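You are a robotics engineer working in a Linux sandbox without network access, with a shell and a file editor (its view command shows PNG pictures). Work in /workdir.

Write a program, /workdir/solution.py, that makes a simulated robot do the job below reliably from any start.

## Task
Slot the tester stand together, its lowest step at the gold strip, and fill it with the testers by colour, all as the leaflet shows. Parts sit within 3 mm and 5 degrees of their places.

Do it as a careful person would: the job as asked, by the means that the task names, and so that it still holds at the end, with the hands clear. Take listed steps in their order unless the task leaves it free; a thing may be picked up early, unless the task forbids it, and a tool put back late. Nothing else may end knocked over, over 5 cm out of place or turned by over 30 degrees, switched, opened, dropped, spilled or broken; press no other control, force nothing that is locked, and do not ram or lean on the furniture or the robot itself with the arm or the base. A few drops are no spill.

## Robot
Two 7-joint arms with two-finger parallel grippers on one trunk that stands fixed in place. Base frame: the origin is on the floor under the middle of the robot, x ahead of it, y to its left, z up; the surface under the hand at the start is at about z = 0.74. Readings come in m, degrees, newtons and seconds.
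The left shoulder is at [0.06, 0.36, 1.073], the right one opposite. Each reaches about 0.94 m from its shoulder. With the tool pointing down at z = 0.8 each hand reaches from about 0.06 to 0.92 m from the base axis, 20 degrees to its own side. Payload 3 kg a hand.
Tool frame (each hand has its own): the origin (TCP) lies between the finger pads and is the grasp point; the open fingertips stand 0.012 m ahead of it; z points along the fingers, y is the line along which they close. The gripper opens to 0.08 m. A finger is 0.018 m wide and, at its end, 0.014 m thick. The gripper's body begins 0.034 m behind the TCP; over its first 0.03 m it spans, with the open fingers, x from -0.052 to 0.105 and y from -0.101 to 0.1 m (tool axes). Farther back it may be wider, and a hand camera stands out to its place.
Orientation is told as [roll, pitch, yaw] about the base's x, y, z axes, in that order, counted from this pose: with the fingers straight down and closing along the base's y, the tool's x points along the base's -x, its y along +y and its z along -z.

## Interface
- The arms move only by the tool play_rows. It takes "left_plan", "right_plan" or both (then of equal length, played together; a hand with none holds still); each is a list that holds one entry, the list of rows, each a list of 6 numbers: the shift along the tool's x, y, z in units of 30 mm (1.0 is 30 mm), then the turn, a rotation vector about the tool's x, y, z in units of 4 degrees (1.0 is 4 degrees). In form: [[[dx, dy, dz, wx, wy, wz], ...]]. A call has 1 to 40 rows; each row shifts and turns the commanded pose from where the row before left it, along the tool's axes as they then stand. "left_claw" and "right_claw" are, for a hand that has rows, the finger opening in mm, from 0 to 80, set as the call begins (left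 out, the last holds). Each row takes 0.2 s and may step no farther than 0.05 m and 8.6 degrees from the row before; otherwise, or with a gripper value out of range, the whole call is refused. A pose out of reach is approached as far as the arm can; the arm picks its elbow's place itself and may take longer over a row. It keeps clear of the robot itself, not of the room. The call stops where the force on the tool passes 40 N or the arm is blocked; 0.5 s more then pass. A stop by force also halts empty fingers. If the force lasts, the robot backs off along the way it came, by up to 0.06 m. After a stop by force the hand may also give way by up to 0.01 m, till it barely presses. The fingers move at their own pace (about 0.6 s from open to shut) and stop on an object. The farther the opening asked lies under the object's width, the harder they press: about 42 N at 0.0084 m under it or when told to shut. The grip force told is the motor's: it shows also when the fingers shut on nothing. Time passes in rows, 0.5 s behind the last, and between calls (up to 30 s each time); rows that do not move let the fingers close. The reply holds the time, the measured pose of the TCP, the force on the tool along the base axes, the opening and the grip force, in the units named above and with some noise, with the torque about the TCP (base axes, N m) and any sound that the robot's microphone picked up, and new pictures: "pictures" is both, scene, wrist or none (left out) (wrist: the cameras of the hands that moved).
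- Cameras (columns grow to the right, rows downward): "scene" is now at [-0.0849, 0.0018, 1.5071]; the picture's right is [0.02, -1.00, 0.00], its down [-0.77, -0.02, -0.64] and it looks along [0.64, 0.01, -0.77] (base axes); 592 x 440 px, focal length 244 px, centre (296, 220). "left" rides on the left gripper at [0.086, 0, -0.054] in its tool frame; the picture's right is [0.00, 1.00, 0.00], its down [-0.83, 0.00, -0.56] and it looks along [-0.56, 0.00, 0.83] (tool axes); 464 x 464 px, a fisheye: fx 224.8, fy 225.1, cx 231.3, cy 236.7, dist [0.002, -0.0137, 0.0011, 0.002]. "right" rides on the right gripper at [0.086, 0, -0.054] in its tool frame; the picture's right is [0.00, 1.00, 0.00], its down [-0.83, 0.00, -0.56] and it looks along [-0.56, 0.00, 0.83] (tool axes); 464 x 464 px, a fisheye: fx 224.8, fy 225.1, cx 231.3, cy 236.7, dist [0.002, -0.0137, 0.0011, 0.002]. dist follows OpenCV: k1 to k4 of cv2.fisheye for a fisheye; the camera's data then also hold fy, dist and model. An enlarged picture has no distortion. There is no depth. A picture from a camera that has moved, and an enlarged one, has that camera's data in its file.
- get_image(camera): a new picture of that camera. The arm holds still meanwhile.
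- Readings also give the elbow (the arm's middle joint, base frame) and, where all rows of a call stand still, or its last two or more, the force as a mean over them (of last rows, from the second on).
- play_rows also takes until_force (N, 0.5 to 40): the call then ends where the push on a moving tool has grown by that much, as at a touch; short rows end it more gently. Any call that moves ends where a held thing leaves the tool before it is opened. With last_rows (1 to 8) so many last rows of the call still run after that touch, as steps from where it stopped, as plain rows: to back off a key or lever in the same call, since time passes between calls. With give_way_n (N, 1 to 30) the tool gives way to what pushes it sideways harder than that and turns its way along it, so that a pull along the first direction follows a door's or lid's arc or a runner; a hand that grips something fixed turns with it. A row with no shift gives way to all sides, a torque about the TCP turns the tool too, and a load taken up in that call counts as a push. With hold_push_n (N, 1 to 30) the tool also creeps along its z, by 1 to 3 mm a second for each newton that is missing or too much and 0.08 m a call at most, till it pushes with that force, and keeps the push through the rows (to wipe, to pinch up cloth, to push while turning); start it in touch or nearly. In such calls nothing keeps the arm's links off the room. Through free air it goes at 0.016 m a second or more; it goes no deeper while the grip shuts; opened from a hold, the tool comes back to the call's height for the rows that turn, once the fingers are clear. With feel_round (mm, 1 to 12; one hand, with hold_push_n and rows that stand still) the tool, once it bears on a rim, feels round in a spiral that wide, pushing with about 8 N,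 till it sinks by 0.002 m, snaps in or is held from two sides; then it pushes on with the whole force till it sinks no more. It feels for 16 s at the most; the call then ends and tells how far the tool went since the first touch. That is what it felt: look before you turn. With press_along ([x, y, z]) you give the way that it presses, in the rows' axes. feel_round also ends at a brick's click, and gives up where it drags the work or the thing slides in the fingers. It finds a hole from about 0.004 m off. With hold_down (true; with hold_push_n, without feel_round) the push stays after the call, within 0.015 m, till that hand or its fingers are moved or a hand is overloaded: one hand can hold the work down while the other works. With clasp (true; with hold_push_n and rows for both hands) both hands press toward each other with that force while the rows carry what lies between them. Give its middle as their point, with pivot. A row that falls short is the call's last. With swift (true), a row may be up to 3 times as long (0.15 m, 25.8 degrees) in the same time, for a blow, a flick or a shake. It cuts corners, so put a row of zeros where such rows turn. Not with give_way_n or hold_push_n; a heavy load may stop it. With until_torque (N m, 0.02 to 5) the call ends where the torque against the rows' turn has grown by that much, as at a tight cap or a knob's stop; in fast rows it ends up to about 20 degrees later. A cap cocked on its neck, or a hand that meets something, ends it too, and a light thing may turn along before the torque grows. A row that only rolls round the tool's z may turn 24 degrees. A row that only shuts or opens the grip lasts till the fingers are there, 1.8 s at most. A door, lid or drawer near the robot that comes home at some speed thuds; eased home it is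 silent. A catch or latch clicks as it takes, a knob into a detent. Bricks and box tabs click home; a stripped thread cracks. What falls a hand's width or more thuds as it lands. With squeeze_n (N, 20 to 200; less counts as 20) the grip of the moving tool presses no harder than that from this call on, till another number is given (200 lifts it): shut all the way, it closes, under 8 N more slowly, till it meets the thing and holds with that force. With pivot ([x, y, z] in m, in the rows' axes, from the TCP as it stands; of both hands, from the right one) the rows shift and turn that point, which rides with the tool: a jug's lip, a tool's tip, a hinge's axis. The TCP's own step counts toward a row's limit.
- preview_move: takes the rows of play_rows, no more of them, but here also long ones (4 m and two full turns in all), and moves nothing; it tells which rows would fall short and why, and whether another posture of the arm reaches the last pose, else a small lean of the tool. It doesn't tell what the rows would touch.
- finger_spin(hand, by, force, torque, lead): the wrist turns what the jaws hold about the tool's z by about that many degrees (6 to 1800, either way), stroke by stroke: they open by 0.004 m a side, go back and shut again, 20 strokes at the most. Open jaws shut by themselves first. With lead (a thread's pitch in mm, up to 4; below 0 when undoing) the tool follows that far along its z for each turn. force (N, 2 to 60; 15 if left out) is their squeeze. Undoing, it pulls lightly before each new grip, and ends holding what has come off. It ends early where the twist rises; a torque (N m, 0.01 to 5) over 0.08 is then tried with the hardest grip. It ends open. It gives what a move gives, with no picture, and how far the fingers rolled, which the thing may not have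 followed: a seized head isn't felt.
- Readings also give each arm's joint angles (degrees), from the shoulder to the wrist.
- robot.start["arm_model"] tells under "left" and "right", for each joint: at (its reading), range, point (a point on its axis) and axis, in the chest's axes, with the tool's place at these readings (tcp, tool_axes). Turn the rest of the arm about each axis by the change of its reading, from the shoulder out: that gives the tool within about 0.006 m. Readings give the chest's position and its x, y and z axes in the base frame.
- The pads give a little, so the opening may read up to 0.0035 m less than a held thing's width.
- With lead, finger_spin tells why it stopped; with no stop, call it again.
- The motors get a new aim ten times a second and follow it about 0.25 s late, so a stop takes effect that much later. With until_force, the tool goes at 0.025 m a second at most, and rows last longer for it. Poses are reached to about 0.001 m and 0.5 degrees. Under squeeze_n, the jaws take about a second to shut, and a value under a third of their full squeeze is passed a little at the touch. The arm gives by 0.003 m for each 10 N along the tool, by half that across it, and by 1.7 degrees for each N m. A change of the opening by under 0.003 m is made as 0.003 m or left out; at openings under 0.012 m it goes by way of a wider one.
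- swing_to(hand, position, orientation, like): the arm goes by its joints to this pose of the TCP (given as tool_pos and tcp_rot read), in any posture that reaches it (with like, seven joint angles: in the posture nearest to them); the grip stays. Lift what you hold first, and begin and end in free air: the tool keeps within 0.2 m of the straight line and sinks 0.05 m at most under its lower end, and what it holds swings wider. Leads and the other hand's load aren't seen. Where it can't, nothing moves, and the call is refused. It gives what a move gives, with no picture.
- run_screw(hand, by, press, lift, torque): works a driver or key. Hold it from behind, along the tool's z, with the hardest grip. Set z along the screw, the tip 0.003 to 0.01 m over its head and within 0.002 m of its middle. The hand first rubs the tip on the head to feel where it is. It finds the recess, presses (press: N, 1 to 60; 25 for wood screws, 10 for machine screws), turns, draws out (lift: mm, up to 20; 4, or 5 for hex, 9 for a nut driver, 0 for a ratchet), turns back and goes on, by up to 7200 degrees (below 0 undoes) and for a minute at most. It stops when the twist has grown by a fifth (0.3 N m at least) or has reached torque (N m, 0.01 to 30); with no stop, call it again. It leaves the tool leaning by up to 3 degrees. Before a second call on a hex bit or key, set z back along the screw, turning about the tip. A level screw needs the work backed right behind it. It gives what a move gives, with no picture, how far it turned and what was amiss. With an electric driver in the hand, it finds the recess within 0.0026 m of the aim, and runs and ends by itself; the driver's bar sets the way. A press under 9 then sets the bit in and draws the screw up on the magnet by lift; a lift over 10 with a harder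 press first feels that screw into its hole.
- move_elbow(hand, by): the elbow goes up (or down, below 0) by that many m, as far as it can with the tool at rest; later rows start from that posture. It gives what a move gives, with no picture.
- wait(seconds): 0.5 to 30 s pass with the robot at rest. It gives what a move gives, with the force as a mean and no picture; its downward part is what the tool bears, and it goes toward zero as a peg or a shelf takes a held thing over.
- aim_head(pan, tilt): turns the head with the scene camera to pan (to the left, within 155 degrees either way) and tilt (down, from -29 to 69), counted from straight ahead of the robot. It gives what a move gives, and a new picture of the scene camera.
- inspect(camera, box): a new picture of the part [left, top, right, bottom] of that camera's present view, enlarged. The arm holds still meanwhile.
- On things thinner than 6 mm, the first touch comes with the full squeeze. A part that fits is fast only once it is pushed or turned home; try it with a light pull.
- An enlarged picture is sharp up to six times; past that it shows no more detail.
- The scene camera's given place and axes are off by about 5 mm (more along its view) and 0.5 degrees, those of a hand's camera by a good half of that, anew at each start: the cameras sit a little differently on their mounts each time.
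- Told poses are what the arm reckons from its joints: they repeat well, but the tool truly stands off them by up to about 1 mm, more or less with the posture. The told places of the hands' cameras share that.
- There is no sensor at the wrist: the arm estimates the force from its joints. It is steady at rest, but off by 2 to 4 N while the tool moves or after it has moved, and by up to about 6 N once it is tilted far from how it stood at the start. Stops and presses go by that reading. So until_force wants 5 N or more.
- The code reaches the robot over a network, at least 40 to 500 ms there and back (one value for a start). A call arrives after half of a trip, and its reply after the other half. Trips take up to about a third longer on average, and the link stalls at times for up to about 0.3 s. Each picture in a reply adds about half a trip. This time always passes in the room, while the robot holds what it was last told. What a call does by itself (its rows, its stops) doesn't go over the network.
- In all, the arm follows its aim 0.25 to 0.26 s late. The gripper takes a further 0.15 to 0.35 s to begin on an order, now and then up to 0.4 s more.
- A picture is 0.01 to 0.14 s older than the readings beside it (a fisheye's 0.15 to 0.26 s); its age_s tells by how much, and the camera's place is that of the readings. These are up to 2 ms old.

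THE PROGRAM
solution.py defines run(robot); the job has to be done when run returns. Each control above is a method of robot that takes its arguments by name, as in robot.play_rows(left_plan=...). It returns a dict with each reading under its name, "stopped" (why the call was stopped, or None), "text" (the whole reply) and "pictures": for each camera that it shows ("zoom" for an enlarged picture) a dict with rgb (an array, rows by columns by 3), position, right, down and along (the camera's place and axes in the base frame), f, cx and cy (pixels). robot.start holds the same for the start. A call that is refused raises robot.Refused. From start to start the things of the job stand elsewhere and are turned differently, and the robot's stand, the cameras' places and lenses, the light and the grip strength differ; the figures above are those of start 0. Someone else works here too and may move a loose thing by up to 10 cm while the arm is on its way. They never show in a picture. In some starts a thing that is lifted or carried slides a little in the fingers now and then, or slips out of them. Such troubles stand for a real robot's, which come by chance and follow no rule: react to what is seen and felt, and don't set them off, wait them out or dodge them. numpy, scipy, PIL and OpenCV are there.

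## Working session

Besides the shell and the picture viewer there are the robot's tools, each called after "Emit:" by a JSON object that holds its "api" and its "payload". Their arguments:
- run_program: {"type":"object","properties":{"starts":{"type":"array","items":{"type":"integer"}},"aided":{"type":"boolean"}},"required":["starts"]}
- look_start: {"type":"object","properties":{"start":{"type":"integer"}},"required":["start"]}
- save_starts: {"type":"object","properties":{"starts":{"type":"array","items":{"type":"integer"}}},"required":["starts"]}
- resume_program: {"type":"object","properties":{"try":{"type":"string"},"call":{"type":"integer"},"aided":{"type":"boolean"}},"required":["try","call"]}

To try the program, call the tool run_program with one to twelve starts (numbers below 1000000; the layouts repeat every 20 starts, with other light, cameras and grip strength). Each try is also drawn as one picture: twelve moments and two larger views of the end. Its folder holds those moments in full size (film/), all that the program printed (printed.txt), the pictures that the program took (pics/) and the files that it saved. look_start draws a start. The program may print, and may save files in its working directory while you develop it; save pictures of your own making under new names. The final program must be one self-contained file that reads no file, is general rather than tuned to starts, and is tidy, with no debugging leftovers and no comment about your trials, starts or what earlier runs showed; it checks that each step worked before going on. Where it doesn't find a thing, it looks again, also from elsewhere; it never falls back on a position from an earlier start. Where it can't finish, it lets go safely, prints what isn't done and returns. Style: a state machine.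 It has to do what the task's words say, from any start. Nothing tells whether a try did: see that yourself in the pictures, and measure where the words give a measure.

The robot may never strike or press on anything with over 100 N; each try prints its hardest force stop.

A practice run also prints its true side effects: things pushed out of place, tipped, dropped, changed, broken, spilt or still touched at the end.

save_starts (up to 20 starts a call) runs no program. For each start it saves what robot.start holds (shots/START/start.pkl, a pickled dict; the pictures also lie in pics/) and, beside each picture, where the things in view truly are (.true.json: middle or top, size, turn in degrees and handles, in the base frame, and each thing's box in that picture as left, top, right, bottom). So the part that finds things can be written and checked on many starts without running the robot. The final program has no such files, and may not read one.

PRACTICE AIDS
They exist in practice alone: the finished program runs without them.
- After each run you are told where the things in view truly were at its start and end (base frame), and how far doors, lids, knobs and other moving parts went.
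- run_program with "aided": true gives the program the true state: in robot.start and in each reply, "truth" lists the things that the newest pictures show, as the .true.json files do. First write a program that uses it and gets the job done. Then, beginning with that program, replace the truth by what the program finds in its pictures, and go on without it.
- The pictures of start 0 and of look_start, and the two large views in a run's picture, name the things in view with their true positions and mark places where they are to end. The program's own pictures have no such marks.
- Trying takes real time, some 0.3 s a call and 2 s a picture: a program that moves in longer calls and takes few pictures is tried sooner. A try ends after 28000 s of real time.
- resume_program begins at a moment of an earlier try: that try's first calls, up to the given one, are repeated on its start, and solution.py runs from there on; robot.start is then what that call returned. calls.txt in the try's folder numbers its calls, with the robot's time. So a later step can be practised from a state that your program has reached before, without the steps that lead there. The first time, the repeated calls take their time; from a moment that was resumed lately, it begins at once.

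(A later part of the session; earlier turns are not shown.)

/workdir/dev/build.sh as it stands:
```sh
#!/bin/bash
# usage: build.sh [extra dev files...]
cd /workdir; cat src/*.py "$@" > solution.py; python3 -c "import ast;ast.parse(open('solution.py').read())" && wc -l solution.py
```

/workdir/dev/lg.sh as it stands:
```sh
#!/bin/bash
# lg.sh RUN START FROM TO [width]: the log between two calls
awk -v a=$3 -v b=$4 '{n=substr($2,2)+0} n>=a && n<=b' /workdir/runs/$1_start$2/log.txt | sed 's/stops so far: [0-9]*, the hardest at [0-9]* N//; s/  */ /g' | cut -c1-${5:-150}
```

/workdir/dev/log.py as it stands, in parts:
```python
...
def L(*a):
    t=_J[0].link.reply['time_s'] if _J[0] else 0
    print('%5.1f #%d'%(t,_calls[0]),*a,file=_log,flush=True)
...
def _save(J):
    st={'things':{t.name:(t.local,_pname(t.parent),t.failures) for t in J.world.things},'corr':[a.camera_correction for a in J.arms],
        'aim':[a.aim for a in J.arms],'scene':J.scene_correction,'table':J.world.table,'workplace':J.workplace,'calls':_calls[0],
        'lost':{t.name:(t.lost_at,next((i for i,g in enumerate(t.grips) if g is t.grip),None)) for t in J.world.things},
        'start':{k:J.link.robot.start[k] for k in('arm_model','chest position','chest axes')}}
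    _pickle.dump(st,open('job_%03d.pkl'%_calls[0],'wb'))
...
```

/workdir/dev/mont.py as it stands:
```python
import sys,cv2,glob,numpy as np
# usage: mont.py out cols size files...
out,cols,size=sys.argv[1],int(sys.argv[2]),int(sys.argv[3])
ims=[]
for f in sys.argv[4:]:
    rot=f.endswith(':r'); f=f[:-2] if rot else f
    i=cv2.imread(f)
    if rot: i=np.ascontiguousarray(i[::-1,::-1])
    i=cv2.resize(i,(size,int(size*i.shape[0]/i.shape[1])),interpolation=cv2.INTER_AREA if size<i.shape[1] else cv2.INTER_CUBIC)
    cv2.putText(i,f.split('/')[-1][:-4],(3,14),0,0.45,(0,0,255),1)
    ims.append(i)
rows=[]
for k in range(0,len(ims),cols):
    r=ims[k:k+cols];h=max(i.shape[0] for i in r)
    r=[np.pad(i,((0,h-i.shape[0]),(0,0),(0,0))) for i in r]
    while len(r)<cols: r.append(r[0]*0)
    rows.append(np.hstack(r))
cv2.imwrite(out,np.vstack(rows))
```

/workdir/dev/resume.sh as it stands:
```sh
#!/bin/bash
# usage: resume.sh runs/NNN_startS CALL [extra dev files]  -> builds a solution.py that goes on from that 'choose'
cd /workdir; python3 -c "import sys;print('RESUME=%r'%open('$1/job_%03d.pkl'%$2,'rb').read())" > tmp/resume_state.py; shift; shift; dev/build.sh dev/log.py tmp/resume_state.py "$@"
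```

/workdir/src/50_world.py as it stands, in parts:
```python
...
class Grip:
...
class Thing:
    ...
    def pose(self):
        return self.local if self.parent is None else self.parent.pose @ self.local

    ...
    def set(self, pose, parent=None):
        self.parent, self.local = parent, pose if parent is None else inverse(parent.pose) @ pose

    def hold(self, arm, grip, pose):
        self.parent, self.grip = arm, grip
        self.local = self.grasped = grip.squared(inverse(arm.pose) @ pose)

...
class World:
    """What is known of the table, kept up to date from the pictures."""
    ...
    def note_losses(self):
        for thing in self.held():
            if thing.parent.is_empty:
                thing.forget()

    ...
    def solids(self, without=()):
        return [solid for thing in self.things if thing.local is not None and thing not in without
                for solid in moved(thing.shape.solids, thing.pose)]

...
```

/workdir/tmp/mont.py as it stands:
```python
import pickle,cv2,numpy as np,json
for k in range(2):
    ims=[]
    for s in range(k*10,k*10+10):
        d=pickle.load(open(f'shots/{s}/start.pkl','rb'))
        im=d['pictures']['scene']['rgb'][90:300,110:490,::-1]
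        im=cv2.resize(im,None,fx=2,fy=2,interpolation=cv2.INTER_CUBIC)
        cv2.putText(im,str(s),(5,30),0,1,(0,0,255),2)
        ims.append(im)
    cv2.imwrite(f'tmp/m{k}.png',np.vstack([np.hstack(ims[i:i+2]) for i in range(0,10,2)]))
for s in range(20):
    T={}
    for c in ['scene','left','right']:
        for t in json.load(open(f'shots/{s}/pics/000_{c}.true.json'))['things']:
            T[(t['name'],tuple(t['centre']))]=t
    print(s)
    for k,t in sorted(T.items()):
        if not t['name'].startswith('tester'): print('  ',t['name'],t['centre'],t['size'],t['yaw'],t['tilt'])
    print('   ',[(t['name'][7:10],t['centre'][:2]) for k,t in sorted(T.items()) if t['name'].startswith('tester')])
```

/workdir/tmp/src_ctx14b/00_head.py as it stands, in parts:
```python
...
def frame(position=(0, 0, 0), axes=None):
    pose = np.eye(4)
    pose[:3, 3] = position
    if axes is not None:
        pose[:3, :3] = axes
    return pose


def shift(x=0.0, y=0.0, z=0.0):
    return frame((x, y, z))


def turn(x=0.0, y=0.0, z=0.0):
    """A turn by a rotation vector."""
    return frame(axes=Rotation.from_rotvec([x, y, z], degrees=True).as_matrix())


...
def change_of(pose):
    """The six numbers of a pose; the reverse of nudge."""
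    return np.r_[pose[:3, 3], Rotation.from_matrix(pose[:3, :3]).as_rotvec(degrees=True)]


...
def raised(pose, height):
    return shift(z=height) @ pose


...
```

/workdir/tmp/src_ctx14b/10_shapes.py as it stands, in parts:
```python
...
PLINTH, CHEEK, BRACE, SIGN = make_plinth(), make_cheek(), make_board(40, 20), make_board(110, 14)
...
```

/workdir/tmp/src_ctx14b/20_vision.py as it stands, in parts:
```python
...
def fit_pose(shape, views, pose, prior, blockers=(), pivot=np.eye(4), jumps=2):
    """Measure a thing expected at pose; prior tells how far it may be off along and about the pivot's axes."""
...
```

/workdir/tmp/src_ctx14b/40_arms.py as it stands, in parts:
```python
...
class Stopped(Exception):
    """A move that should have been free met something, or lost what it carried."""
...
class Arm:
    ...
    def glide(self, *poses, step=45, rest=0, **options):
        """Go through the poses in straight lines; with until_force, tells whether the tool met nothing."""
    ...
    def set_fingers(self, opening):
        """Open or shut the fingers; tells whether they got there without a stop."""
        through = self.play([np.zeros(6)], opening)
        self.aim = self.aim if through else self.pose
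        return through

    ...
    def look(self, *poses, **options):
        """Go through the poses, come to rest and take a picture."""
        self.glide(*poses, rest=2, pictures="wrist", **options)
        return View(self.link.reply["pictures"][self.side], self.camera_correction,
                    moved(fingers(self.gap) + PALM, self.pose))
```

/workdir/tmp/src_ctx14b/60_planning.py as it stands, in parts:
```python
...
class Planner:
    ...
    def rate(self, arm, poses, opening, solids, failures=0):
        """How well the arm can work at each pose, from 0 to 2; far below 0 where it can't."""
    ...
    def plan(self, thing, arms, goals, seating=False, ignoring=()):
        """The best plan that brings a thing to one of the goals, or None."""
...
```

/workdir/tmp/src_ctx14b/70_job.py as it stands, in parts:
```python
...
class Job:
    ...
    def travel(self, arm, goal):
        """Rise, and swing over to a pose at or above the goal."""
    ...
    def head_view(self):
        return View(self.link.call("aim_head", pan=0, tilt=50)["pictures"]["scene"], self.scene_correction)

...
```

View /workdir/runs/050_start340/film.png

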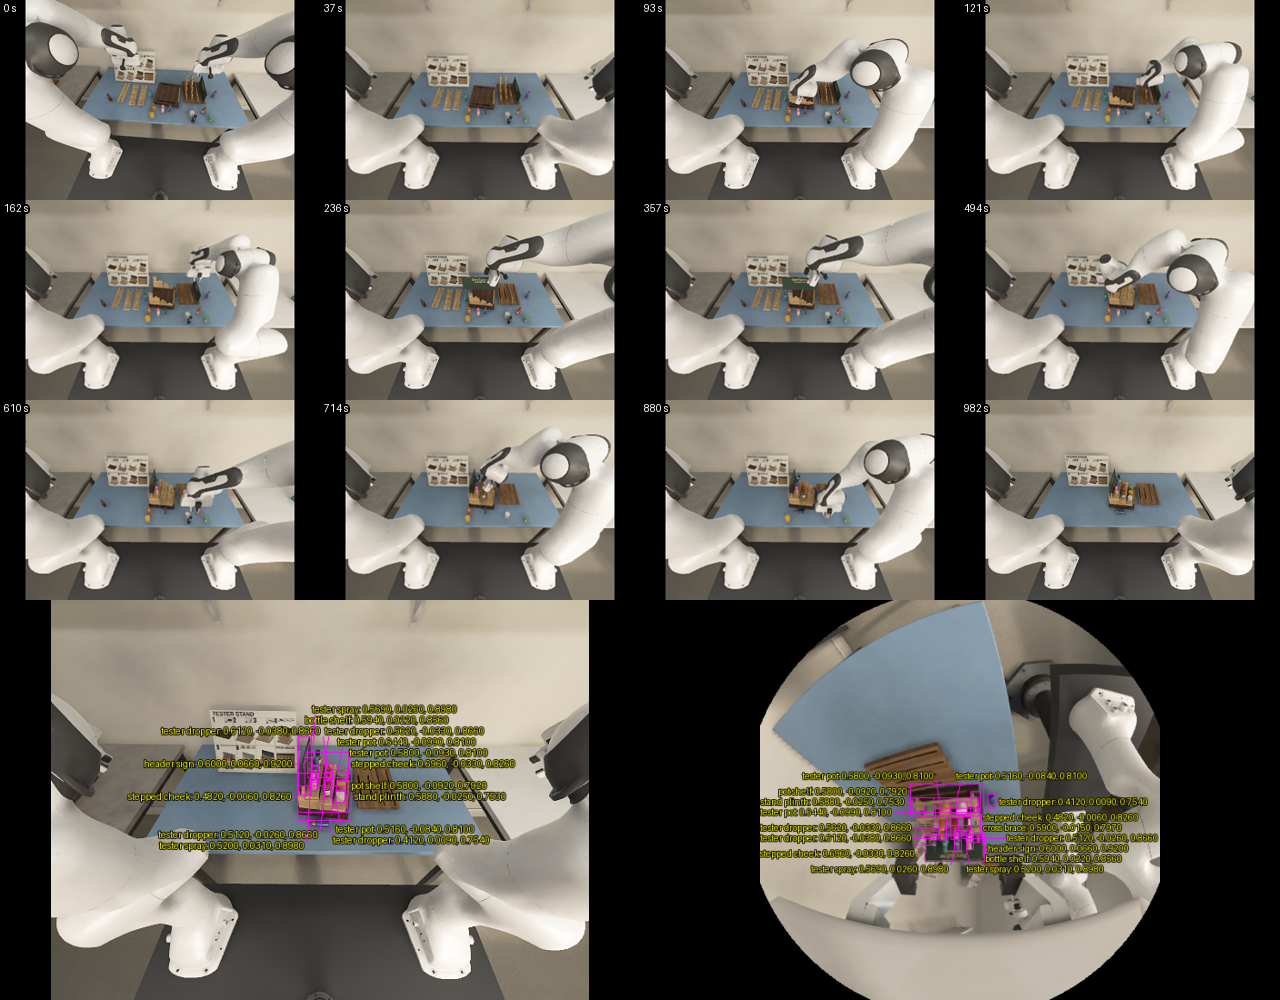

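```bash
cd /workdir && ls runs/048_start320 | grep job; cat runs/048_start320/calls.txt | wc -l; dev/lg.sh 048 320 100 140 170 | grep -v " fit " | head -70
```

```text
job_067.pkl
job_076.pkl
job_091.pkl
job_117.pkl
job_124.pkl
job_126.pkl
job_135.pkl
136
232.8 #100 swing r 0 [699.2 -3.3 975.3] [ 0. -20. 82.7] F [-0.1 -0.3 -1.3] gap 8.7 
234.7 #101 play_ r 2 [698.3 -2.3 974.7] [ 0. -19.9 82.7] F [-0.3 0.1 -1. ] gap 8.7 
234.7 #101 LOOK right 101
236.1 #103 SIDE scene 103 f 902
239.1 #104 play_ r 5 [699.3 -3.4 877.9] [ 0. -19.9 82.7] F [0.2 0.5 0. ] gap 8.7 
240.6 #105 play_ r 1 {'until_force': 9} [699.3 -2.8 858.2] [ 0. -19.9 82.6] F [-0.9 0.1 -1.2] gap 8.7 
241.7 #106 play_ r 2 [699.4 -2.7 858.5] [ -0.1 -19.9 82.7] F [-1. 0. -1.1] gap 8.9 
241.7 #106 LOOK right 106
243.1 #108 SIDE scene 108 f 1173
245.3 #109 play_ r 2 [699.6 -5.1 857.7] [ -0.2 -23.8 82.7] F [ 0.5 0.8 -2.1] gap 8.7 
247.4 #110 play_ r 4 {'until_force': 9} [699.9 -3.2 829.9] [ -0.2 -19.9 82.8] F [-1.7 0.4 2.5] gap 8.7 
248.5 #111 play_ r 2 [699.9 -3.2 829.9] [ -0.2 -19.9 82.8] F [-1.3 0.5 2.1] gap 8.7 
248.5 #111 LOOK right 111
249.7 #113 SIDE scene 113 f 1261
249.7 #113 SLIDE right cheek r True end-home [0.3 0.2 0.1] miss -0.2 fails 3
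252.5 #114 play_ r 1 {'right_claw': 17.0} [700. -3.3 829.9] [ -0.2 -19.9 82.7] F [-0.7 -0.8 -0.6] gap 16.6 
252.5 #114 STATE check
254.1 #115 play_ r 5 [699.7 -3. 882. ] [ -0.2 -19.9 82.8] F [ 0. -0.2 0.4] gap 16.6 
254.1 #115 LOOK right 115
255.6 #117 SIDE scene 117 f 1261
255.6 #117 SEATED right cheek q 0.79 h 0.9
255.6 #117 STATE choose
255.6 #117 STATE take header sign right turn 180 grip [0] seating False
257.4 #118 play_ r 1 [699.6 -3.8 900. ] [ -0.2 -19.9 82.7] F [-1.6 -0.1 0.1] gap 16.6 
260.9 #119 swing r 0 [ 687.6 -341.5 899.9] [ -0.2 -20. 179.6] F [0.4 0. 0.4] gap 16.6 
262.1 #120 play_ r 3 {'right_claw': 24.0} [ 687.8 -341. 886.1] [ -0.1 -20. 179.5] F [ 0.5 -0.1 -1. ] gap 23.7 
262.1 #120 LOOK right 120
263.6 #121 play_ r 2 [ 688.2 -340.9 870.9] [ -0.1 -20. 179.5] F [ 0.2 -0.1 0.7] gap 23.7 
265.7 #122 play_ r 1 {'until_force': 10} [ 688.4 -341.8 835.2] [ -0.1 -20. 179.5] F [ 0.4 -0.2 0.2] gap 23.7 
267.0 #123 play_ r 1 {'right_claw': 0.0} [ 688.3 -342. 835.2] [ -0.1 -20. 179.5] F [ 0.4 -0.3 0.4] gap 5.8 
268.2 #124 play_ r 3 [ 687.7 -341.2 859.5] [ -0.1 -19.9 179.5] F [-0.2 0.4 -1.8] gap 5.8 
268.2 #124 STATE choose
268.2 #124 STATE hand_over
269.9 #125 play_ r 4 [ 687.8 -340.9 996.3] [ -0.1 -19.7 179.5] F [0.3 0.2 1.1] gap 0.0 STOP the held thing left the tool 
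269.9 #125 STATE recover
271.6 #126 STATE failed cross brace
271.6 #126 STATE choose
271.6 #126 STATE search
272.5 #127 play_ l 1 [ 360. 599.5 1130. ] [ 0.1 -27.9 -72.1] F [0.1 0.2 1. ] gap 80.0 
273.4 #128 play_ r 1 [ 688.1 -341.3 1009.2] [ -0.1 -19.8 179.5] F [ 0.4 0.2 -0.1] gap 0.0 
279.6 #129 swing r 0 [ 650.1 -248.4 1005.6] [ 0.2 10.1 -47.3] F [ 0.3 -0.8 -0.4] gap 0.0 
280.7 #130 play_ r 2 [ 650.2 -248.5 1005.6] [ 0.2 10.1 -47.2] F [ 0.2 -1. -0.4] gap 0.0 
280.7 #130 LOOK right 130
284.2 #131 swing r 0 [ 648.8 -431.3 1005.5] [-0.1 10. 51.2] F [ 0. -0.4 -1.2] gap 0.0 
285.3 #132 play_ r 2 [ 648.8 -431.2 1005.5] [-0.1 10. 51.1] F [ 0. -0.3 -1.2] gap 0.0 
285.3 #132 LOOK right 132
288.1 #133 swing r 0 [ 360.1 -600. 1130.2] [ -0.2 -27.9 72.1] F [-0.8 0. 0.1] gap 0.0 
289.2 #135 SIDE scene 135 f 1144
289.2 #135 SEATED header sign q 0.25 h -3.0
289.2 #135 DROPPED header sign True [ 676.4 -341.6 767.8 -4. -138.6 110.4]
289.2 #135 STATE choose
289.2 #135 STATE failed cross brace
289.2 #135 STATE choose
289.2 #135 STATE failed cross brace
289.2 #135 STATE choose
289.2 #135 STATE failed cross brace
289.2 #135 STATE choose
289.2 #135 STATE failed cross brace
289.2 #135 STATE choose
289.2 #135 STATE failed cross brace
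289.2 #135 STATE choose
289.2 #135 STATE failed cross brace
289.2 #135 STATE choose
289.2 #135 STATE failed cross brace
289.2 #135 STATE choose
289.2 #135 STATE failed cross brace
289.2 #135 STATE choose
289.2 #135 STATE failed cross brace
289.2 #135 STATE choose
289.2 #135 STATE failed cross brace
```

View /workdir/runs/048_start320/film.png

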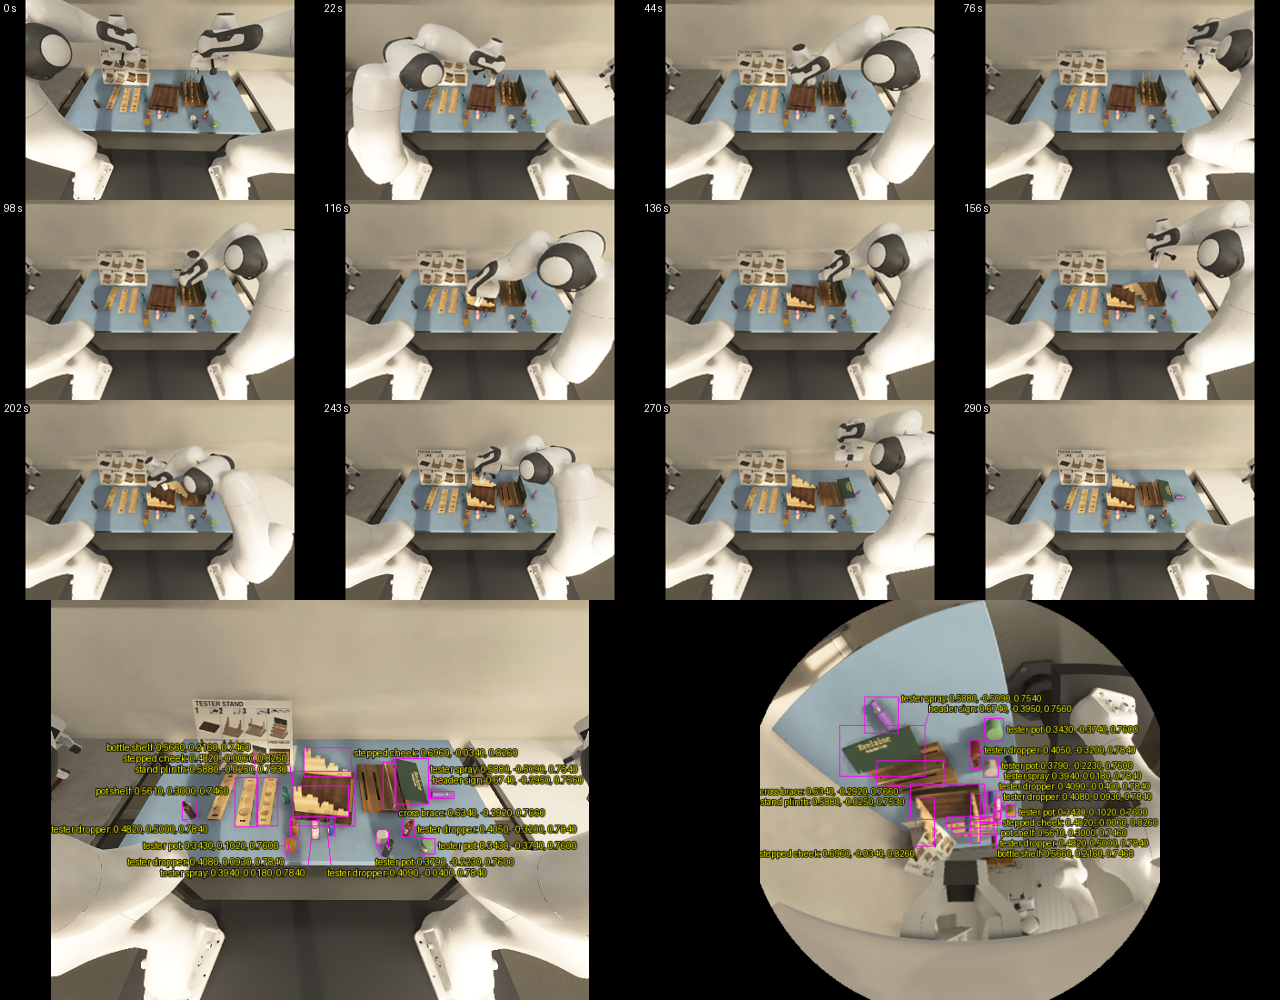

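```bash
cd /workdir && cat > dev/exp_tab.py <<'EOF'

def tab_grip(end, side, theta=25, engage=3.0, thick=2.6):
    # sign frame: end=+-1 which end, side=+-1 which face is up (+y*side)
    th=np.radians(theta); c=np.array([end*np.cos(th),0,np.sin(th)]); p=np.array([-end*np.sin(th),0,np.cos(th)])
    pmax=1.5*np.cos(th)+engage; ca=1.5*np.sin(th); cb=(11.7+pmax*np.sin(th))/np.cos(th)
    z=np.array([0,-side,0.]); x=-p; y=np.cross(z,x)
    tcp=np.array([end*113.3,0,0])+c*(ca+cb)/2+p*(pmax-9)+z*(thick-12)
    return frame(tcp,np.c_[x,y,z]), cb-ca, c, p
def dev_setup(J):
    W=J.world; sign=W.sign; arm=J.right
    def go():
        side=1 if sign.pose[2,1]>0 else -1
        best=None
        for end in (1,-1):
          for flip in (0,180):
            tool,width,c,p=tab_grip(end,side); tool=tool@turn(z=flip)
            pick=sign.pose@tool
            r=J.planner.rate(arm,[pick],24,W.solids([sign,W.rack]))[0]
            L('cand',end,flip,change_of(pick),r,width)
            if best is None or r>best[0]: best=(r,end,tool,width,c,p)
        r,end,tool,width,c,p=best
        pick=sign.pose@tool
        J.travel(arm,raised(pick,60)); v=arm.look(raised(pick,60),opening=width+4)
        f=fit_pose(SIGN,[v],sign.pose,(3,3,3,2,2,2),W.solids([sign])); sign.set(f.pose)
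        v=arm.look(raised(sign.pose@tool,25))
        f=fit_pose(SIGN,[v],sign.pose,(2,2,2,1,1,1),W.solids([sign])); sign.set(f.pose)
        pick=sign.pose@tool
        out=sign.pose@shift(0,0,-10)@tool
        arm.glide(out@shift(z=-20)); arm.glide(out,until_force=10); arm.look()
        arm.glide(pick,until_force=10); arm.look()
        arm.set_fingers(0); arm.look()
        sign.hold(arm,Grip(tool,width,24,lying=True),sign.pose)
        arm.look(raised(arm.aim,25),step=10)
        arm.look(raised(arm.aim,60),step=10)
        arm.look(raised(arm.aim,100),step=20)
        J.head_view()
    J.survey=go
EOF
dev/resume.sh runs/048_start320 135 dev/exp_tab.py
```

```text
2291 solution.py
```

Emit:
{"api": "resume_program", "payload": {"try": "048_start320", "call": 135, "aided": true}}

```text
start 320: the program ran to its end; ended at 302 s after 4 calls; force stops 0; side effects: stand sign is still touched; picture: runs/051_start320/film.png
truly, at the start (base frame, m): stand plinth middle [0.588, -0.025, 0.753], turned -7.0 degrees; stepped cheek middle [0.635, -0.192, 0.82], turned 0.0 degrees; stepped cheek middle [0.634, -0.242, 0.82], turned 0.0 degrees; cross brace middle [0.634, -0.292, 0.766], turned 0.0 degrees; header sign middle [0.634, -0.342, 0.801], turned 0.0 degrees; tester pot middle [0.379, -0.223, 0.76], turned 20.0 degrees; tester pot middle [0.343, 0.102, 0.76], turned 78.0 degrees; tester pot middle [0.343, -0.374, 0.76], turned -153.0 degrees; pot shelf middle [0.561, 0.3, 0.746], turned 3.0 degrees; tester dropper middle [0.482, 0.5, 0.784], turned 134.0 degrees; tester dropper middle [0.405, -0.32, 0.784], turned -160.0 degrees; tester dropper middle [0.408, 0.093, 0.784], turned 99.0 degrees; tester dropper middle [0.409, -0.04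, 0.784], turned -175.0 degrees; bottle shelf middle [0.566, 0.216, 0.746], turned 0.0 degrees; tester spray middle [0.394, 0.018, 0.784], turned -60.0 degrees; tester spray middle [0.588, -0.447, 0.784], turned 37.0 degrees
truly, at the end (base frame, m): stand plinth middle [0.588, -0.025, 0.753], turned -7.0 degrees; stepped cheek middle [0.482, -0.006, 0.826], turned 83.0 degrees; stepped cheek middle [0.696, -0.034, 0.826], turned 83.0 degrees; cross brace middle [0.628, -0.329, 0.763], turned 17.0 degrees; header sign middle [0.379, -0.542, 1.142], turned -108.0 degrees; tester pot middle [0.379, -0.223, 0.76], turned 20.0 degrees; tester pot middle [0.343, 0.102, 0.76], turned 78.0 degrees; tester pot middle [0.343, -0.374, 0.76], turned -153.0 degrees; pot shelf middle [0.561, 0.3, 0.746], turned 3.0 degrees; tester dropper middle [0.482, 0.5, 0.784], turned 134.0 degrees; tester dropper middle [0.405, -0.32, 0.784], turned -160.0 degrees; tester dropper middle [0.408, 0.093, 0.784], turned 99.0 degrees; tester dropper middle [0.409, -0.04, 0.784], turned -175.0 degrees; bottle shelf middle [0.566, 0.216, 0.746], turned 0.0 degrees; tester spray middle [0.394, 0.018, 0.784], turned -60.0 degrees; tester spray middle [0.657, -0.46, 0.754], turned -38.0 degrees
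Not done: cross brace, pot shelf, middle shelf, top shelf, header sign, pink spray, purple spray, teal spray, black spray, brown dropper, red dropper, orange dropper, blue dropper, white pot, yellow pot, green pot
```

```bash
cd /workdir && cut -c1-170 runs/051_start320/log.txt | head -30; tail -8 runs/051_start320/calls.txt | cut -c1-200; cat dev/drop3.py
```

```text
289.3 #135 cand 1 0 [ 554.4 -334.8  778.2  -97.3 -142.1  -16.4] 2.0 14.308444626326148
289.3 #135 cand 1 180 [ 554.4 -334.8  778.2 -139.3   95.4   10.4] -99.0 14.308444626326148
289.3 #135 cand -1 0 [ 798.5 -350.7  776.  -145.2  -85.9  -10.1] 1.462641874911245 14.308444626326148
289.3 #135 cand -1 180 [ 798.5 -350.7  776.   -87.8  148.3   16.5] 2.0 14.308444626326148
295.7 #136     swing r 0  [ 557.8 -340.9  851.5] [  5.2  11.4 -68.2] F [ -2.2 -15.2  29.4] gap 6.1  
295.7 #136 STATE recover
297.3 #137 STATE choose
297.3 #137 STATE failed cross brace
297.3 #137 STATE choose
297.3 #137 STATE failed cross brace
297.3 #137 STATE choose
297.3 #137 STATE failed cross brace
297.3 #137 STATE choose
297.3 #137 STATE failed cross brace
297.3 #137 STATE choose
297.3 #137 STATE failed cross brace
297.3 #137 STATE choose
297.3 #137 STATE failed cross brace
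297.3 #137 STATE choose
297.3 #137 STATE failed cross brace
297.3 #137 STATE choose
297.3 #137 STATE failed cross brace
297.3 #137 STATE choose
297.3 #137 STATE failed cross brace
297.3 #137 STATE choose
297.3 #137 STATE failed cross brace
297.3 #137 STATE choose
297.3 #137 STATE failed cross brace
297.3 #137 STATE choose
297.3 #137 STATE failed cross brace
132 284.2 s swing_to
133 285.3 s play_rows
134 288.1 s swing_to
135 289.3 s aim_head
136 290.5 s aim_head
137 295.7 s swing_to
138 297.3 s wait
139 302.4 s swing_to

# DEV: let each cheek go while it is lifted; stop when both are seated
def dev_setup(J):
    seed=int(abs(J.left.pose[0,3]*100+J.right.pose[1,3]*1000+J.head_eye[0]*1e4))
    rng=np.random.default_rng(seed); W=J.world
    take=J.take; done=[]
    def dropping():
        nxt=take(); t=J.plan.thing
        if t in W.cheeks and t.parent is J.plan.arm and t not in done:
            height=float(rng.choice([15,40,80,120])); off=rng.normal(size=2)*6
            done.append(t); arm=J.plan.arm; L('DROP',t.name,height,off); print('DROP',t.name,height)
            arm.glide(shift(*off,height)@arm.aim@turn(x=rng.normal()*3,z=rng.normal()*3))
            try: arm.glide(raised(arm.aim,100),opening=arm.gap+4)
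            except Stopped: pass
            arm.aim=arm.pose; arm.set_fingers(0)
            raise Stopped('dev')
        return nxt
    J.take=dropping
_waiting=World.waiting
def waiting(self):
    w=_waiting(self)
    return w if (w and w[0].shape is CHEEK) else []
World.waiting=waiting
```

```bash
cd /workdir && cat > dev/flat.py <<'EOF'

# DEV: take the sign first and let it go over the rack; go on with the sign alone
def dev_setup(J):
    seed=int(abs(J.left.pose[0,3]*100+J.right.pose[1,3]*1000+J.head_eye[0]*1e4))
    rng=np.random.default_rng(seed); W=J.world
    take=J.take; done=[] if 'RESUME' not in globals() else [1]
    def dropping():
        nxt=take(); t=J.plan.thing
        if t is W.sign and t.parent is J.plan.arm and not done:
            height=float(rng.choice([15,40,80])); off=rng.normal(size=2)*6
            done.append(t); arm=J.plan.arm; L('DROP',t.name,height,off); print('DROP',t.name,height)
            arm.glide(shift(*off,height)@arm.aim@turn(x=rng.normal()*3,z=rng.normal()*3))
            try: arm.glide(raised(arm.aim,100),opening=arm.gap+4)
            except Stopped: pass
            arm.aim=arm.pose; arm.set_fingers(0)
            raise Stopped('dev')
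        return nxt
    J.take=dropping
    choose=J.choose
    def choosing():
        J.workplace=None
        W.note_losses()
        if done and (W.sign.local is not None) and (STOP_FOUND or W.sign.parent in J.arms and not W.sign.grip.lying):
            _save(J); L('END',change_of(W.sign.pose)); return J.report
        return choose()
    J.choose=choosing
    if 'RESUME' in globals(): J.survey=choosing
STOP_FOUND=True
World.waiting=lambda self:[self.sign]
Planner.workplace=lambda self:None
EOF
dev/build.sh dev/log.py dev/flat.py
```

```text
2283 solution.py
```

Emit:
{"api": "run_program", "payload": {"starts": [0,2,3,4,5,8], "aided": true}}

```text
start 0: the program ran to its end; ended at 81 s after 39 calls; force stops 0; side effects: none; picture: runs/052_start0/film.png
truly, at the start (base frame, m): stand plinth middle [0.588, -0.025, 0.753], turned -7.0 degrees; stepped cheek middle [0.635, -0.192, 0.82], turned 0.0 degrees; stepped cheek middle [0.634, -0.242, 0.82], turned 0.0 degrees; cross brace middle [0.634, -0.292, 0.766], turned 0.0 degrees; header sign middle [0.634, -0.342, 0.801], turned 0.0 degrees; tester pot middle [0.379, -0.223, 0.76], turned 20.0 degrees; tester pot middle [0.343, 0.102, 0.76], turned 78.0 degrees; tester pot middle [0.343, -0.374, 0.76], turned -153.0 degrees; pot shelf middle [0.561, 0.3, 0.746], turned 3.0 degrees; tester dropper middle [0.482, 0.5, 0.784], turned 134.0 degrees; tester dropper middle [0.405, -0.32, 0.784], turned -160.0 degrees; tester dropper middle [0.408, 0.093, 0.784], turned 99.0 degrees; tester dropper middle [0.409, -0.04, 0.784], turned -175.0 degrees; bottle shelf middle [0.566, 0.216, 0.746], turned 0.0 degrees; tester spray middle [0.394, 0.018, 0.784], turned -60.0 degrees; tester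 spray middle [0.588, -0.447, 0.784], turned 37.0 degrees
truly, at the end (base frame, m): stand plinth middle [0.588, -0.025, 0.753], turned -7.0 degrees; stepped cheek middle [0.635, -0.192, 0.82], turned 0.0 degrees; stepped cheek middle [0.634, -0.242, 0.82], turned 0.0 degrees; cross brace middle [0.634, -0.292, 0.766], turned 0.0 degrees; header sign middle [0.64, -0.343, 0.815], turned -3.0 degrees; tester pot middle [0.379, -0.223, 0.76], turned 20.0 degrees; tester pot middle [0.343, 0.102, 0.76], turned 78.0 degrees; tester pot middle [0.343, -0.374, 0.76], turned -153.0 degrees; pot shelf middle [0.561, 0.3, 0.746], turned 3.0 degrees; tester dropper middle [0.482, 0.5, 0.784], turned 134.0 degrees; tester dropper middle [0.405, -0.32, 0.784], turned -160.0 degrees; tester dropper middle [0.408, 0.093, 0.784], turned 99.0 degrees; tester dropper middle [0.409, -0.04, 0.784], turned -175.0 degrees; bottle shelf middle [0.566, 0.216, 0.746], turned 0.0 degrees; tester spray middle [0.394, 0.018, 0.784], turned -60.0 degrees; tester spray middle [0.588, -0.447, 0.784], turned 37.0 degrees
DROP header sign 40.0
Not done: left cheek, right cheek, cross brace, pot shelf, middle shelf, top shelf, header sign, pink spray, purple spray, teal spray, black spray, brown dropper, red dropper, orange dropper, blue dropper, white pot, yellow pot, green pot

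start 2: the program ran to its end; ended at 91 s after 39 calls; force stops 0; side effects: none; picture: runs/052_start2/film.png
truly, at the start (base frame, m): stand plinth middle [0.591, 0.016, 0.753], turned -101.0 degrees; stepped cheek middle [0.59, -0.181, 0.82], turned 2.0 degrees; stepped cheek middle [0.592, -0.231, 0.82], turned 2.0 degrees; cross brace middle [0.594, -0.281, 0.766], turned 2.0 degrees; header sign middle [0.596, -0.331, 0.801], turned 2.0 degrees; tester pot middle [0.433, -0.407, 0.76], turned -12.0 degrees; tester pot middle [0.34, 0.242, 0.76], turned -74.0 degrees; tester pot middle [0.373, -0.21, 0.76], turned 105.0 degrees; pot shelf middle [0.589, 0.322, 0.746], turned -1.0 degrees; tester dropper middle [0.413, 0.209, 0.784], turned -92.0 degrees; tester dropper middle [0.642, -0.395, 0.784], turned -61.0 degrees; tester dropper middle [0.346, -0.117, 0.784], turned 28.0 degrees; tester dropper middle [0.413, -0.121, 0.784], turned 5.0 degrees; bottle shelf middle [0.589, 0.222, 0.746], turned 2.0 degrees; tester spray middle [0.41, -0.046, 0.784], turned -177.0 degrees; tester spray middle [0.513, -0.436, 0.784], turned -116.0 degrees
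truly, at the end (base frame, m): stand plinth middle [0.591, 0.016, 0.753], turned -101.0 degrees; stepped cheek middle [0.59, -0.181, 0.82], turned 2.0 degrees; stepped cheek middle [0.592, -0.231, 0.82], turned 2.0 degrees; cross brace middle [0.594, -0.281, 0.766], turned 2.0 degrees; header sign middle [0.599, -0.383, 0.768], turned 2.0 degrees; tester pot middle [0.433, -0.407, 0.76], turned -12.0 degrees; tester pot middle [0.34, 0.242, 0.76], turned -74.0 degrees; tester pot middle [0.373, -0.21, 0.76], turned 105.0 degrees; pot shelf middle [0.589, 0.322, 0.746], turned -1.0 degrees; tester dropper middle [0.413, 0.209, 0.784], turned -92.0 degrees; tester dropper middle [0.646, -0.456, 0.754], turned 5.0 degrees; tester dropper middle [0.346, -0.117, 0.784], turned 28.0 degrees; tester dropper middle [0.413, -0.121, 0.784], turned 5.0 degrees; bottle shelf middle [0.589, 0.222, 0.746], turned 2.0 degrees; tester spray middle [0.41, -0.046, 0.784], turned -177.0 degrees; tester spray middle [0.513, -0.493, 0.754], turned -179.0 degrees
DROP header sign 15.0
Not done: left cheek, right cheek, cross brace, pot shelf, middle shelf, top shelf, header sign, pink spray, purple spray, teal spray, black spray, brown dropper, red dropper, orange dropper, blue dropper, white pot, yellow pot, green pot

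start 3: the program ran to its end; ended at 113 s after 44 calls; force stops 0; side effects: none; picture: runs/052_start3/film.png
truly, at the start (base frame, m): stand plinth middle [0.606, 0.054, 0.753], turned 82.0 degrees; stepped cheek middle [0.585, -0.135, 0.82], turned 0.0 degrees; stepped cheek middle [0.585, -0.185, 0.82], turned 0.0 degrees; cross brace middle [0.585, -0.235, 0.766], turned 0.0 degrees; header sign middle [0.585, -0.285, 0.801], turned 0.0 degrees; tester pot middle [0.366, -0.243, 0.76], turned 164.0 degrees; tester pot middle [0.414, 0.079, 0.76], turned 178.0 degrees; tester pot middle [0.397, -0.157, 0.76], turned -120.0 degrees; pot shelf middle [0.578, 0.356, 0.746], turned -2.0 degrees; tester dropper middle [0.402, 0.309, 0.784], turned -134.0 degrees; tester dropper middle [0.412, -0.337, 0.784], turned -33.0 degrees; tester dropper middle [0.361, -0.091, 0.784], turned -93.0 degrees; tester dropper middle [0.431, -0.042, 0.784], turned 69.0 degrees; bottle shelf middle [0.566, 0.257, 0.746], turned -4.0 degrees; tester spray middle [0.409, 0.016, 0.784], turned 133.0 degrees; tester spray middle [0.624, -0.36, 0.784], turned -44.0 degrees
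truly, at the end (base frame, m): stand plinth middle [0.606, 0.054, 0.753], turned 82.0 degrees; stepped cheek middle [0.585, -0.135, 0.82], turned 0.0 degrees; stepped cheek middle [0.585, -0.185, 0.82], turned 0.0 degrees; cross brace middle [0.585, -0.235, 0.766], turned 0.0 degrees; header sign middle [0.583, -0.285, 0.808], turned 0.0 degrees; tester pot middle [0.366, -0.243, 0.76], turned 164.0 degrees; tester pot middle [0.414, 0.079, 0.76], turned 178.0 degrees; tester pot middle [0.397, -0.157, 0.76], turned -120.0 degrees; pot shelf middle [0.578, 0.356, 0.746], turned -2.0 degrees; tester dropper middle [0.402, 0.309, 0.784], turned -134.0 degrees; tester dropper middle [0.412, -0.337, 0.784], turned -33.0 degrees; tester dropper middle [0.361, -0.091, 0.784], turned -93.0 degrees; tester dropper middle [0.431, -0.042, 0.784], turned 69.0 degrees; bottle shelf middle [0.566, 0.257, 0.746], turned -4.0 degrees; tester spray middle [0.409, 0.016, 0.784], turned 133.0 degrees; tester spray middle [0.624, -0.36, 0.784], turned -44.0 degrees
DROP header sign 15.0
Not done: left cheek, right cheek, cross brace, pot shelf, middle shelf, top shelf, header sign, pink spray, purple spray, teal spray, black spray, brown dropper, red dropper, orange dropper, blue dropper, white pot, yellow pot, green pot

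start 4: the program ran to its end; ended at 80 s after 39 calls; force stops 0; side effects: none; picture: runs/052_start4/film.png
truly, at the start (base frame, m): stand plinth middle [0.592, -0.071, 0.753], turned -86.0 degrees; stepped cheek middle [0.632, -0.265, 0.82], turned -1.0 degrees; stepped cheek middle [0.631, -0.315, 0.82], turned -1.0 degrees; cross brace middle [0.629, -0.365, 0.766], turned -1.0 degrees; header sign middle [0.628, -0.415, 0.801], turned -1.0 degrees; tester pot middle [0.422, -0.031, 0.76], turned 132.0 degrees; tester pot middle [0.355, 0.161, 0.76], turned -76.0 degrees; tester pot middle [0.347, -0.376, 0.76], turned 179.0 degrees; pot shelf middle [0.604, 0.214, 0.746], turned 0.0 degrees; tester dropper middle [0.401, 0.284, 0.784], turned -179.0 degrees; tester dropper middle [0.407, -0.422, 0.784], turned -167.0 degrees; tester dropper middle [0.33, -0.268, 0.784], turned 80.0 degrees; tester dropper middle [0.373, 0.098, 0.784], turned -157.0 degrees; bottle shelf middle [0.567, 0.128, 0.746], turned -2.0 degrees; tester spray middle [0.424, -0.296, 0.784], turned 43.0 degrees; tester spray middle [0.353, -0.158, 0.784], turned 22.0 degrees
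truly, at the end (base frame, m): stand plinth middle [0.592, -0.071, 0.753], turned -86.0 degrees; stepped cheek middle [0.632, -0.265, 0.82], turned -1.0 degrees; stepped cheek middle [0.631, -0.315, 0.82], turned -1.0 degrees; cross brace middle [0.629, -0.365, 0.766], turned -1.0 degrees; header sign middle [0.628, -0.411, 0.815], turned 1.0 degrees; tester pot middle [0.422, -0.031, 0.76], turned 132.0 degrees; tester pot middle [0.355, 0.161, 0.76], turned -76.0 degrees; tester pot middle [0.347, -0.376, 0.76], turned 179.0 degrees; pot shelf middle [0.604, 0.214, 0.746], turned 0.0 degrees; tester dropper middle [0.401, 0.284, 0.784], turned -179.0 degrees; tester dropper middle [0.407, -0.422, 0.784], turned -167.0 degrees; tester dropper middle [0.33, -0.268, 0.784], turned 80.0 degrees; tester dropper middle [0.373, 0.098, 0.784], turned -157.0 degrees; bottle shelf middle [0.567, 0.128, 0.746], turned -2.0 degrees; tester spray middle [0.424, -0.296, 0.784], turned 43.0 degrees; tester spray middle [0.353, -0.158, 0.784], turned 22.0 degrees
DROP header sign 80.0
Not done: left cheek, right cheek, cross brace, pot shelf, middle shelf, top shelf, header sign, pink spray, purple spray, teal spray, black spray, brown dropper, red dropper, orange dropper, blue dropper, white pot, yellow pot, green pot

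start 5: the program ran to its end; ended at 81 s after 40 calls; force stops 0; side effects: none; picture: runs/052_start5/film.png
truly, at the start (base frame, m): stand plinth middle [0.597, 0.009, 0.753], turned -97.0 degrees; stepped cheek middle [0.617, -0.207, 0.82], turned 3.0 degrees; stepped cheek middle [0.619, -0.257, 0.82], turned 3.0 degrees; cross brace middle [0.621, -0.307, 0.766], turned 3.0 degrees; header sign middle [0.624, -0.357, 0.801], turned 3.0 degrees; tester pot middle [0.418, -0.169, 0.76], turned 30.0 degrees; tester pot middle [0.471, 0.387, 0.76], turned -69.0 degrees; tester pot middle [0.43, -0.333, 0.76], turned 40.0 degrees; pot shelf middle [0.58, 0.306, 0.746], turned -1.0 degrees; tester dropper middle [0.375, 0.309, 0.784], turned 77.0 degrees; tester dropper middle [0.374, -0.233, 0.784], turned 12.0 degrees; tester dropper middle [0.379, 0.141, 0.784], turned 161.0 degrees; tester dropper middle [0.405, -0.053, 0.784], turned -148.0 degrees; bottle shelf middle [0.586, 0.216, 0.746], turned -6.0 degrees; tester spray middle [0.329, 0.001, 0.784], turned -26.0 degrees; tester spray middle [0.328, -0.108, 0.784], turned 114.0 degrees
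truly, at the end (base frame, m): stand plinth middle [0.597, 0.009, 0.753], turned -97.0 degrees; stepped cheek middle [0.617, -0.207, 0.82], turned 3.0 degrees; stepped cheek middle [0.619, -0.257, 0.82], turned 3.0 degrees; cross brace middle [0.621, -0.306, 0.766], turned 3.0 degrees; header sign middle [0.611, -0.326, 0.782], turned 3.0 degrees; tester pot middle [0.418, -0.169, 0.76], turned 30.0 degrees; tester pot middle [0.471, 0.387, 0.76], turned -69.0 degrees; tester pot middle [0.43, -0.333, 0.76], turned 40.0 degrees; pot shelf middle [0.58, 0.306, 0.746], turned -1.0 degrees; tester dropper middle [0.375, 0.309, 0.784], turned 77.0 degrees; tester dropper middle [0.374, -0.233, 0.784], turned 12.0 degrees; tester dropper middle [0.379, 0.141, 0.784], turned 161.0 degrees; tester dropper middle [0.405, -0.053, 0.784], turned -148.0 degrees; bottle shelf middle [0.586, 0.216, 0.746], turned -6.0 degrees; tester spray middle [0.329, 0.001, 0.784], turned -26.0 degrees; tester spray middle [0.328, -0.108, 0.784], turned 114.0 degrees
DROP header sign 15.0
Not done: left cheek, right cheek, cross brace, pot shelf, middle shelf, top shelf, header sign, pink spray, purple spray, teal spray, black spray, brown dropper, red dropper, orange dropper, blue dropper, white pot, yellow pot, green pot

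start 8: the program ran to its end; ended at 80 s after 39 calls; force stops 0; side effects: none; picture: runs/052_start8/film.png
truly, at the start (base frame, m): stand plinth middle [0.613, -0.032, 0.753], turned -84.0 degrees; stepped cheek middle [0.596, -0.229, 0.82], turned -1.0 degrees; stepped cheek middle [0.595, -0.279, 0.82], turned -1.0 degrees; cross brace middle [0.594, -0.329, 0.766], turned -1.0 degrees; header sign middle [0.593, -0.379, 0.801], turned -1.0 degrees; tester pot middle [0.419, -0.149, 0.76], turned 37.0 degrees; tester pot middle [0.405, 0.095, 0.76], turned -83.0 degrees; tester pot middle [0.348, -0.245, 0.76], turned 59.0 degrees; pot shelf middle [0.551, 0.276, 0.746], turned 0.0 degrees; tester dropper middle [0.401, 0.212, 0.784], turned 150.0 degrees; tester dropper middle [0.765, -0.443, 0.784], turned 167.0 degrees; tester dropper middle [0.367, 0.348, 0.784], turned 18.0 degrees; tester dropper middle [0.36, -0.02, 0.784], turned 141.0 degrees; bottle shelf middle [0.586, 0.175, 0.746], turned -3.0 degrees; tester spray middle [0.333, 0.112, 0.784], turned -16.0 degrees; tester spray middle [0.464, -0.501, 0.784], turned -48.0 degrees
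truly, at the end (base frame, m): stand plinth middle [0.613, -0.032, 0.753], turned -84.0 degrees; stepped cheek middle [0.597, -0.23, 0.82], turned -2.0 degrees; stepped cheek middle [0.595, -0.28, 0.82], turned -1.0 degrees; cross brace middle [0.594, -0.33, 0.766], turned -2.0 degrees; header sign middle [0.598, -0.432, 0.756], turned -2.0 degrees; tester pot middle [0.419, -0.149, 0.76], turned 37.0 degrees; tester pot middle [0.405, 0.095, 0.76], turned -83.0 degrees; tester pot middle [0.348, -0.245, 0.76], turned 59.0 degrees; pot shelf middle [0.551, 0.276, 0.746], turned 0.0 degrees; tester dropper middle [0.401, 0.212, 0.784], turned 150.0 degrees; tester dropper middle [0.765, -0.443, 0.784], turned 167.0 degrees; tester dropper middle [0.367, 0.348, 0.784], turned 18.0 degrees; tester dropper middle [0.36, -0.02, 0.784], turned 141.0 degrees; bottle shelf middle [0.586, 0.175, 0.746], turned -3.0 degrees; tester spray middle [0.333, 0.112, 0.784], turned -16.0 degrees; tester spray middle [0.464, -0.503, 0.784], turned -50.0 degrees
DROP header sign 80.0
Not done: left cheek, right cheek, cross brace, pot shelf, middle shelf, top shelf, header sign, pink spray, purple spray, teal spray, black spray, brown dropper, red dropper, orange dropper, blue dropper, white pot, yellow pot, green pot
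```

```bash
cd /workdir && for s in 0 2 3 4 5 8; do grep -E "DROPPED|END" runs/052_start$s/log.txt | cut -c1-150; done; python3 dev/mont.py tmp/m.png 3 620 $(for s in 2 5 8; do ls runs/052_start$s/ov_*.jpg | tail -3 | head -1; done) $(for s in 2 5 8; do ls runs/052_start$s/ov_*.jpg | tail -1; done); ls runs/052_start{2,5,8}/job*
```

```text
 80.5 #39    DROPPED header sign True [ 640.3 -344.2  761.2   -0.3   -0.3   -2.5]
 80.5 #39 END [ 640.3 -344.2  761.2   -0.3   -0.3   -2.5]
 89.9 #39    DROPPED header sign True [ 596.4 -330.   763.6   85.8    0.9    1.7]
 89.9 #39 END [ 596.4 -330.   763.6   85.8    0.9    1.7]
112.1 #44    DROPPED header sign True [ 580.3 -285.7  753.9   -4.5   -0.8 -179.7]
112.1 #44 END [ 580.3 -285.7  753.9   -4.5   -0.8 -179.7]
 79.6 #39    DROPPED header sign True [ 628.6 -411.4  760.6   -0.4   -0.2    1.3]
 79.6 #39 END [ 628.6 -411.4  760.6   -0.4   -0.2    1.3]
 81.1 #40    DROPPED header sign True [ 613.1 -378.1  762.4  -68.9   -2.     2.2]
 81.1 #40 END [ 613.1 -378.1  762.4  -68.9   -2.     2.2]
 79.7 #39    DROPPED header sign True [ 599.9 -375.9  765.    -2.4 -138.4  113.2]
 79.7 #39 END [ 599.9 -375.9  765.    -2.4 -138.4  113.2]
runs/052_start2/job_020.pkl
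runs/052_start2/job_030.pkl
runs/052_start2/job_039.pkl
runs/052_start5/job_021.pkl
runs/052_start5/job_031.pkl
runs/052_start5/job_040.pkl
runs/052_start8/job_020.pkl
runs/052_start8/job_030.pkl
runs/052_start8/job_039.pkl
```

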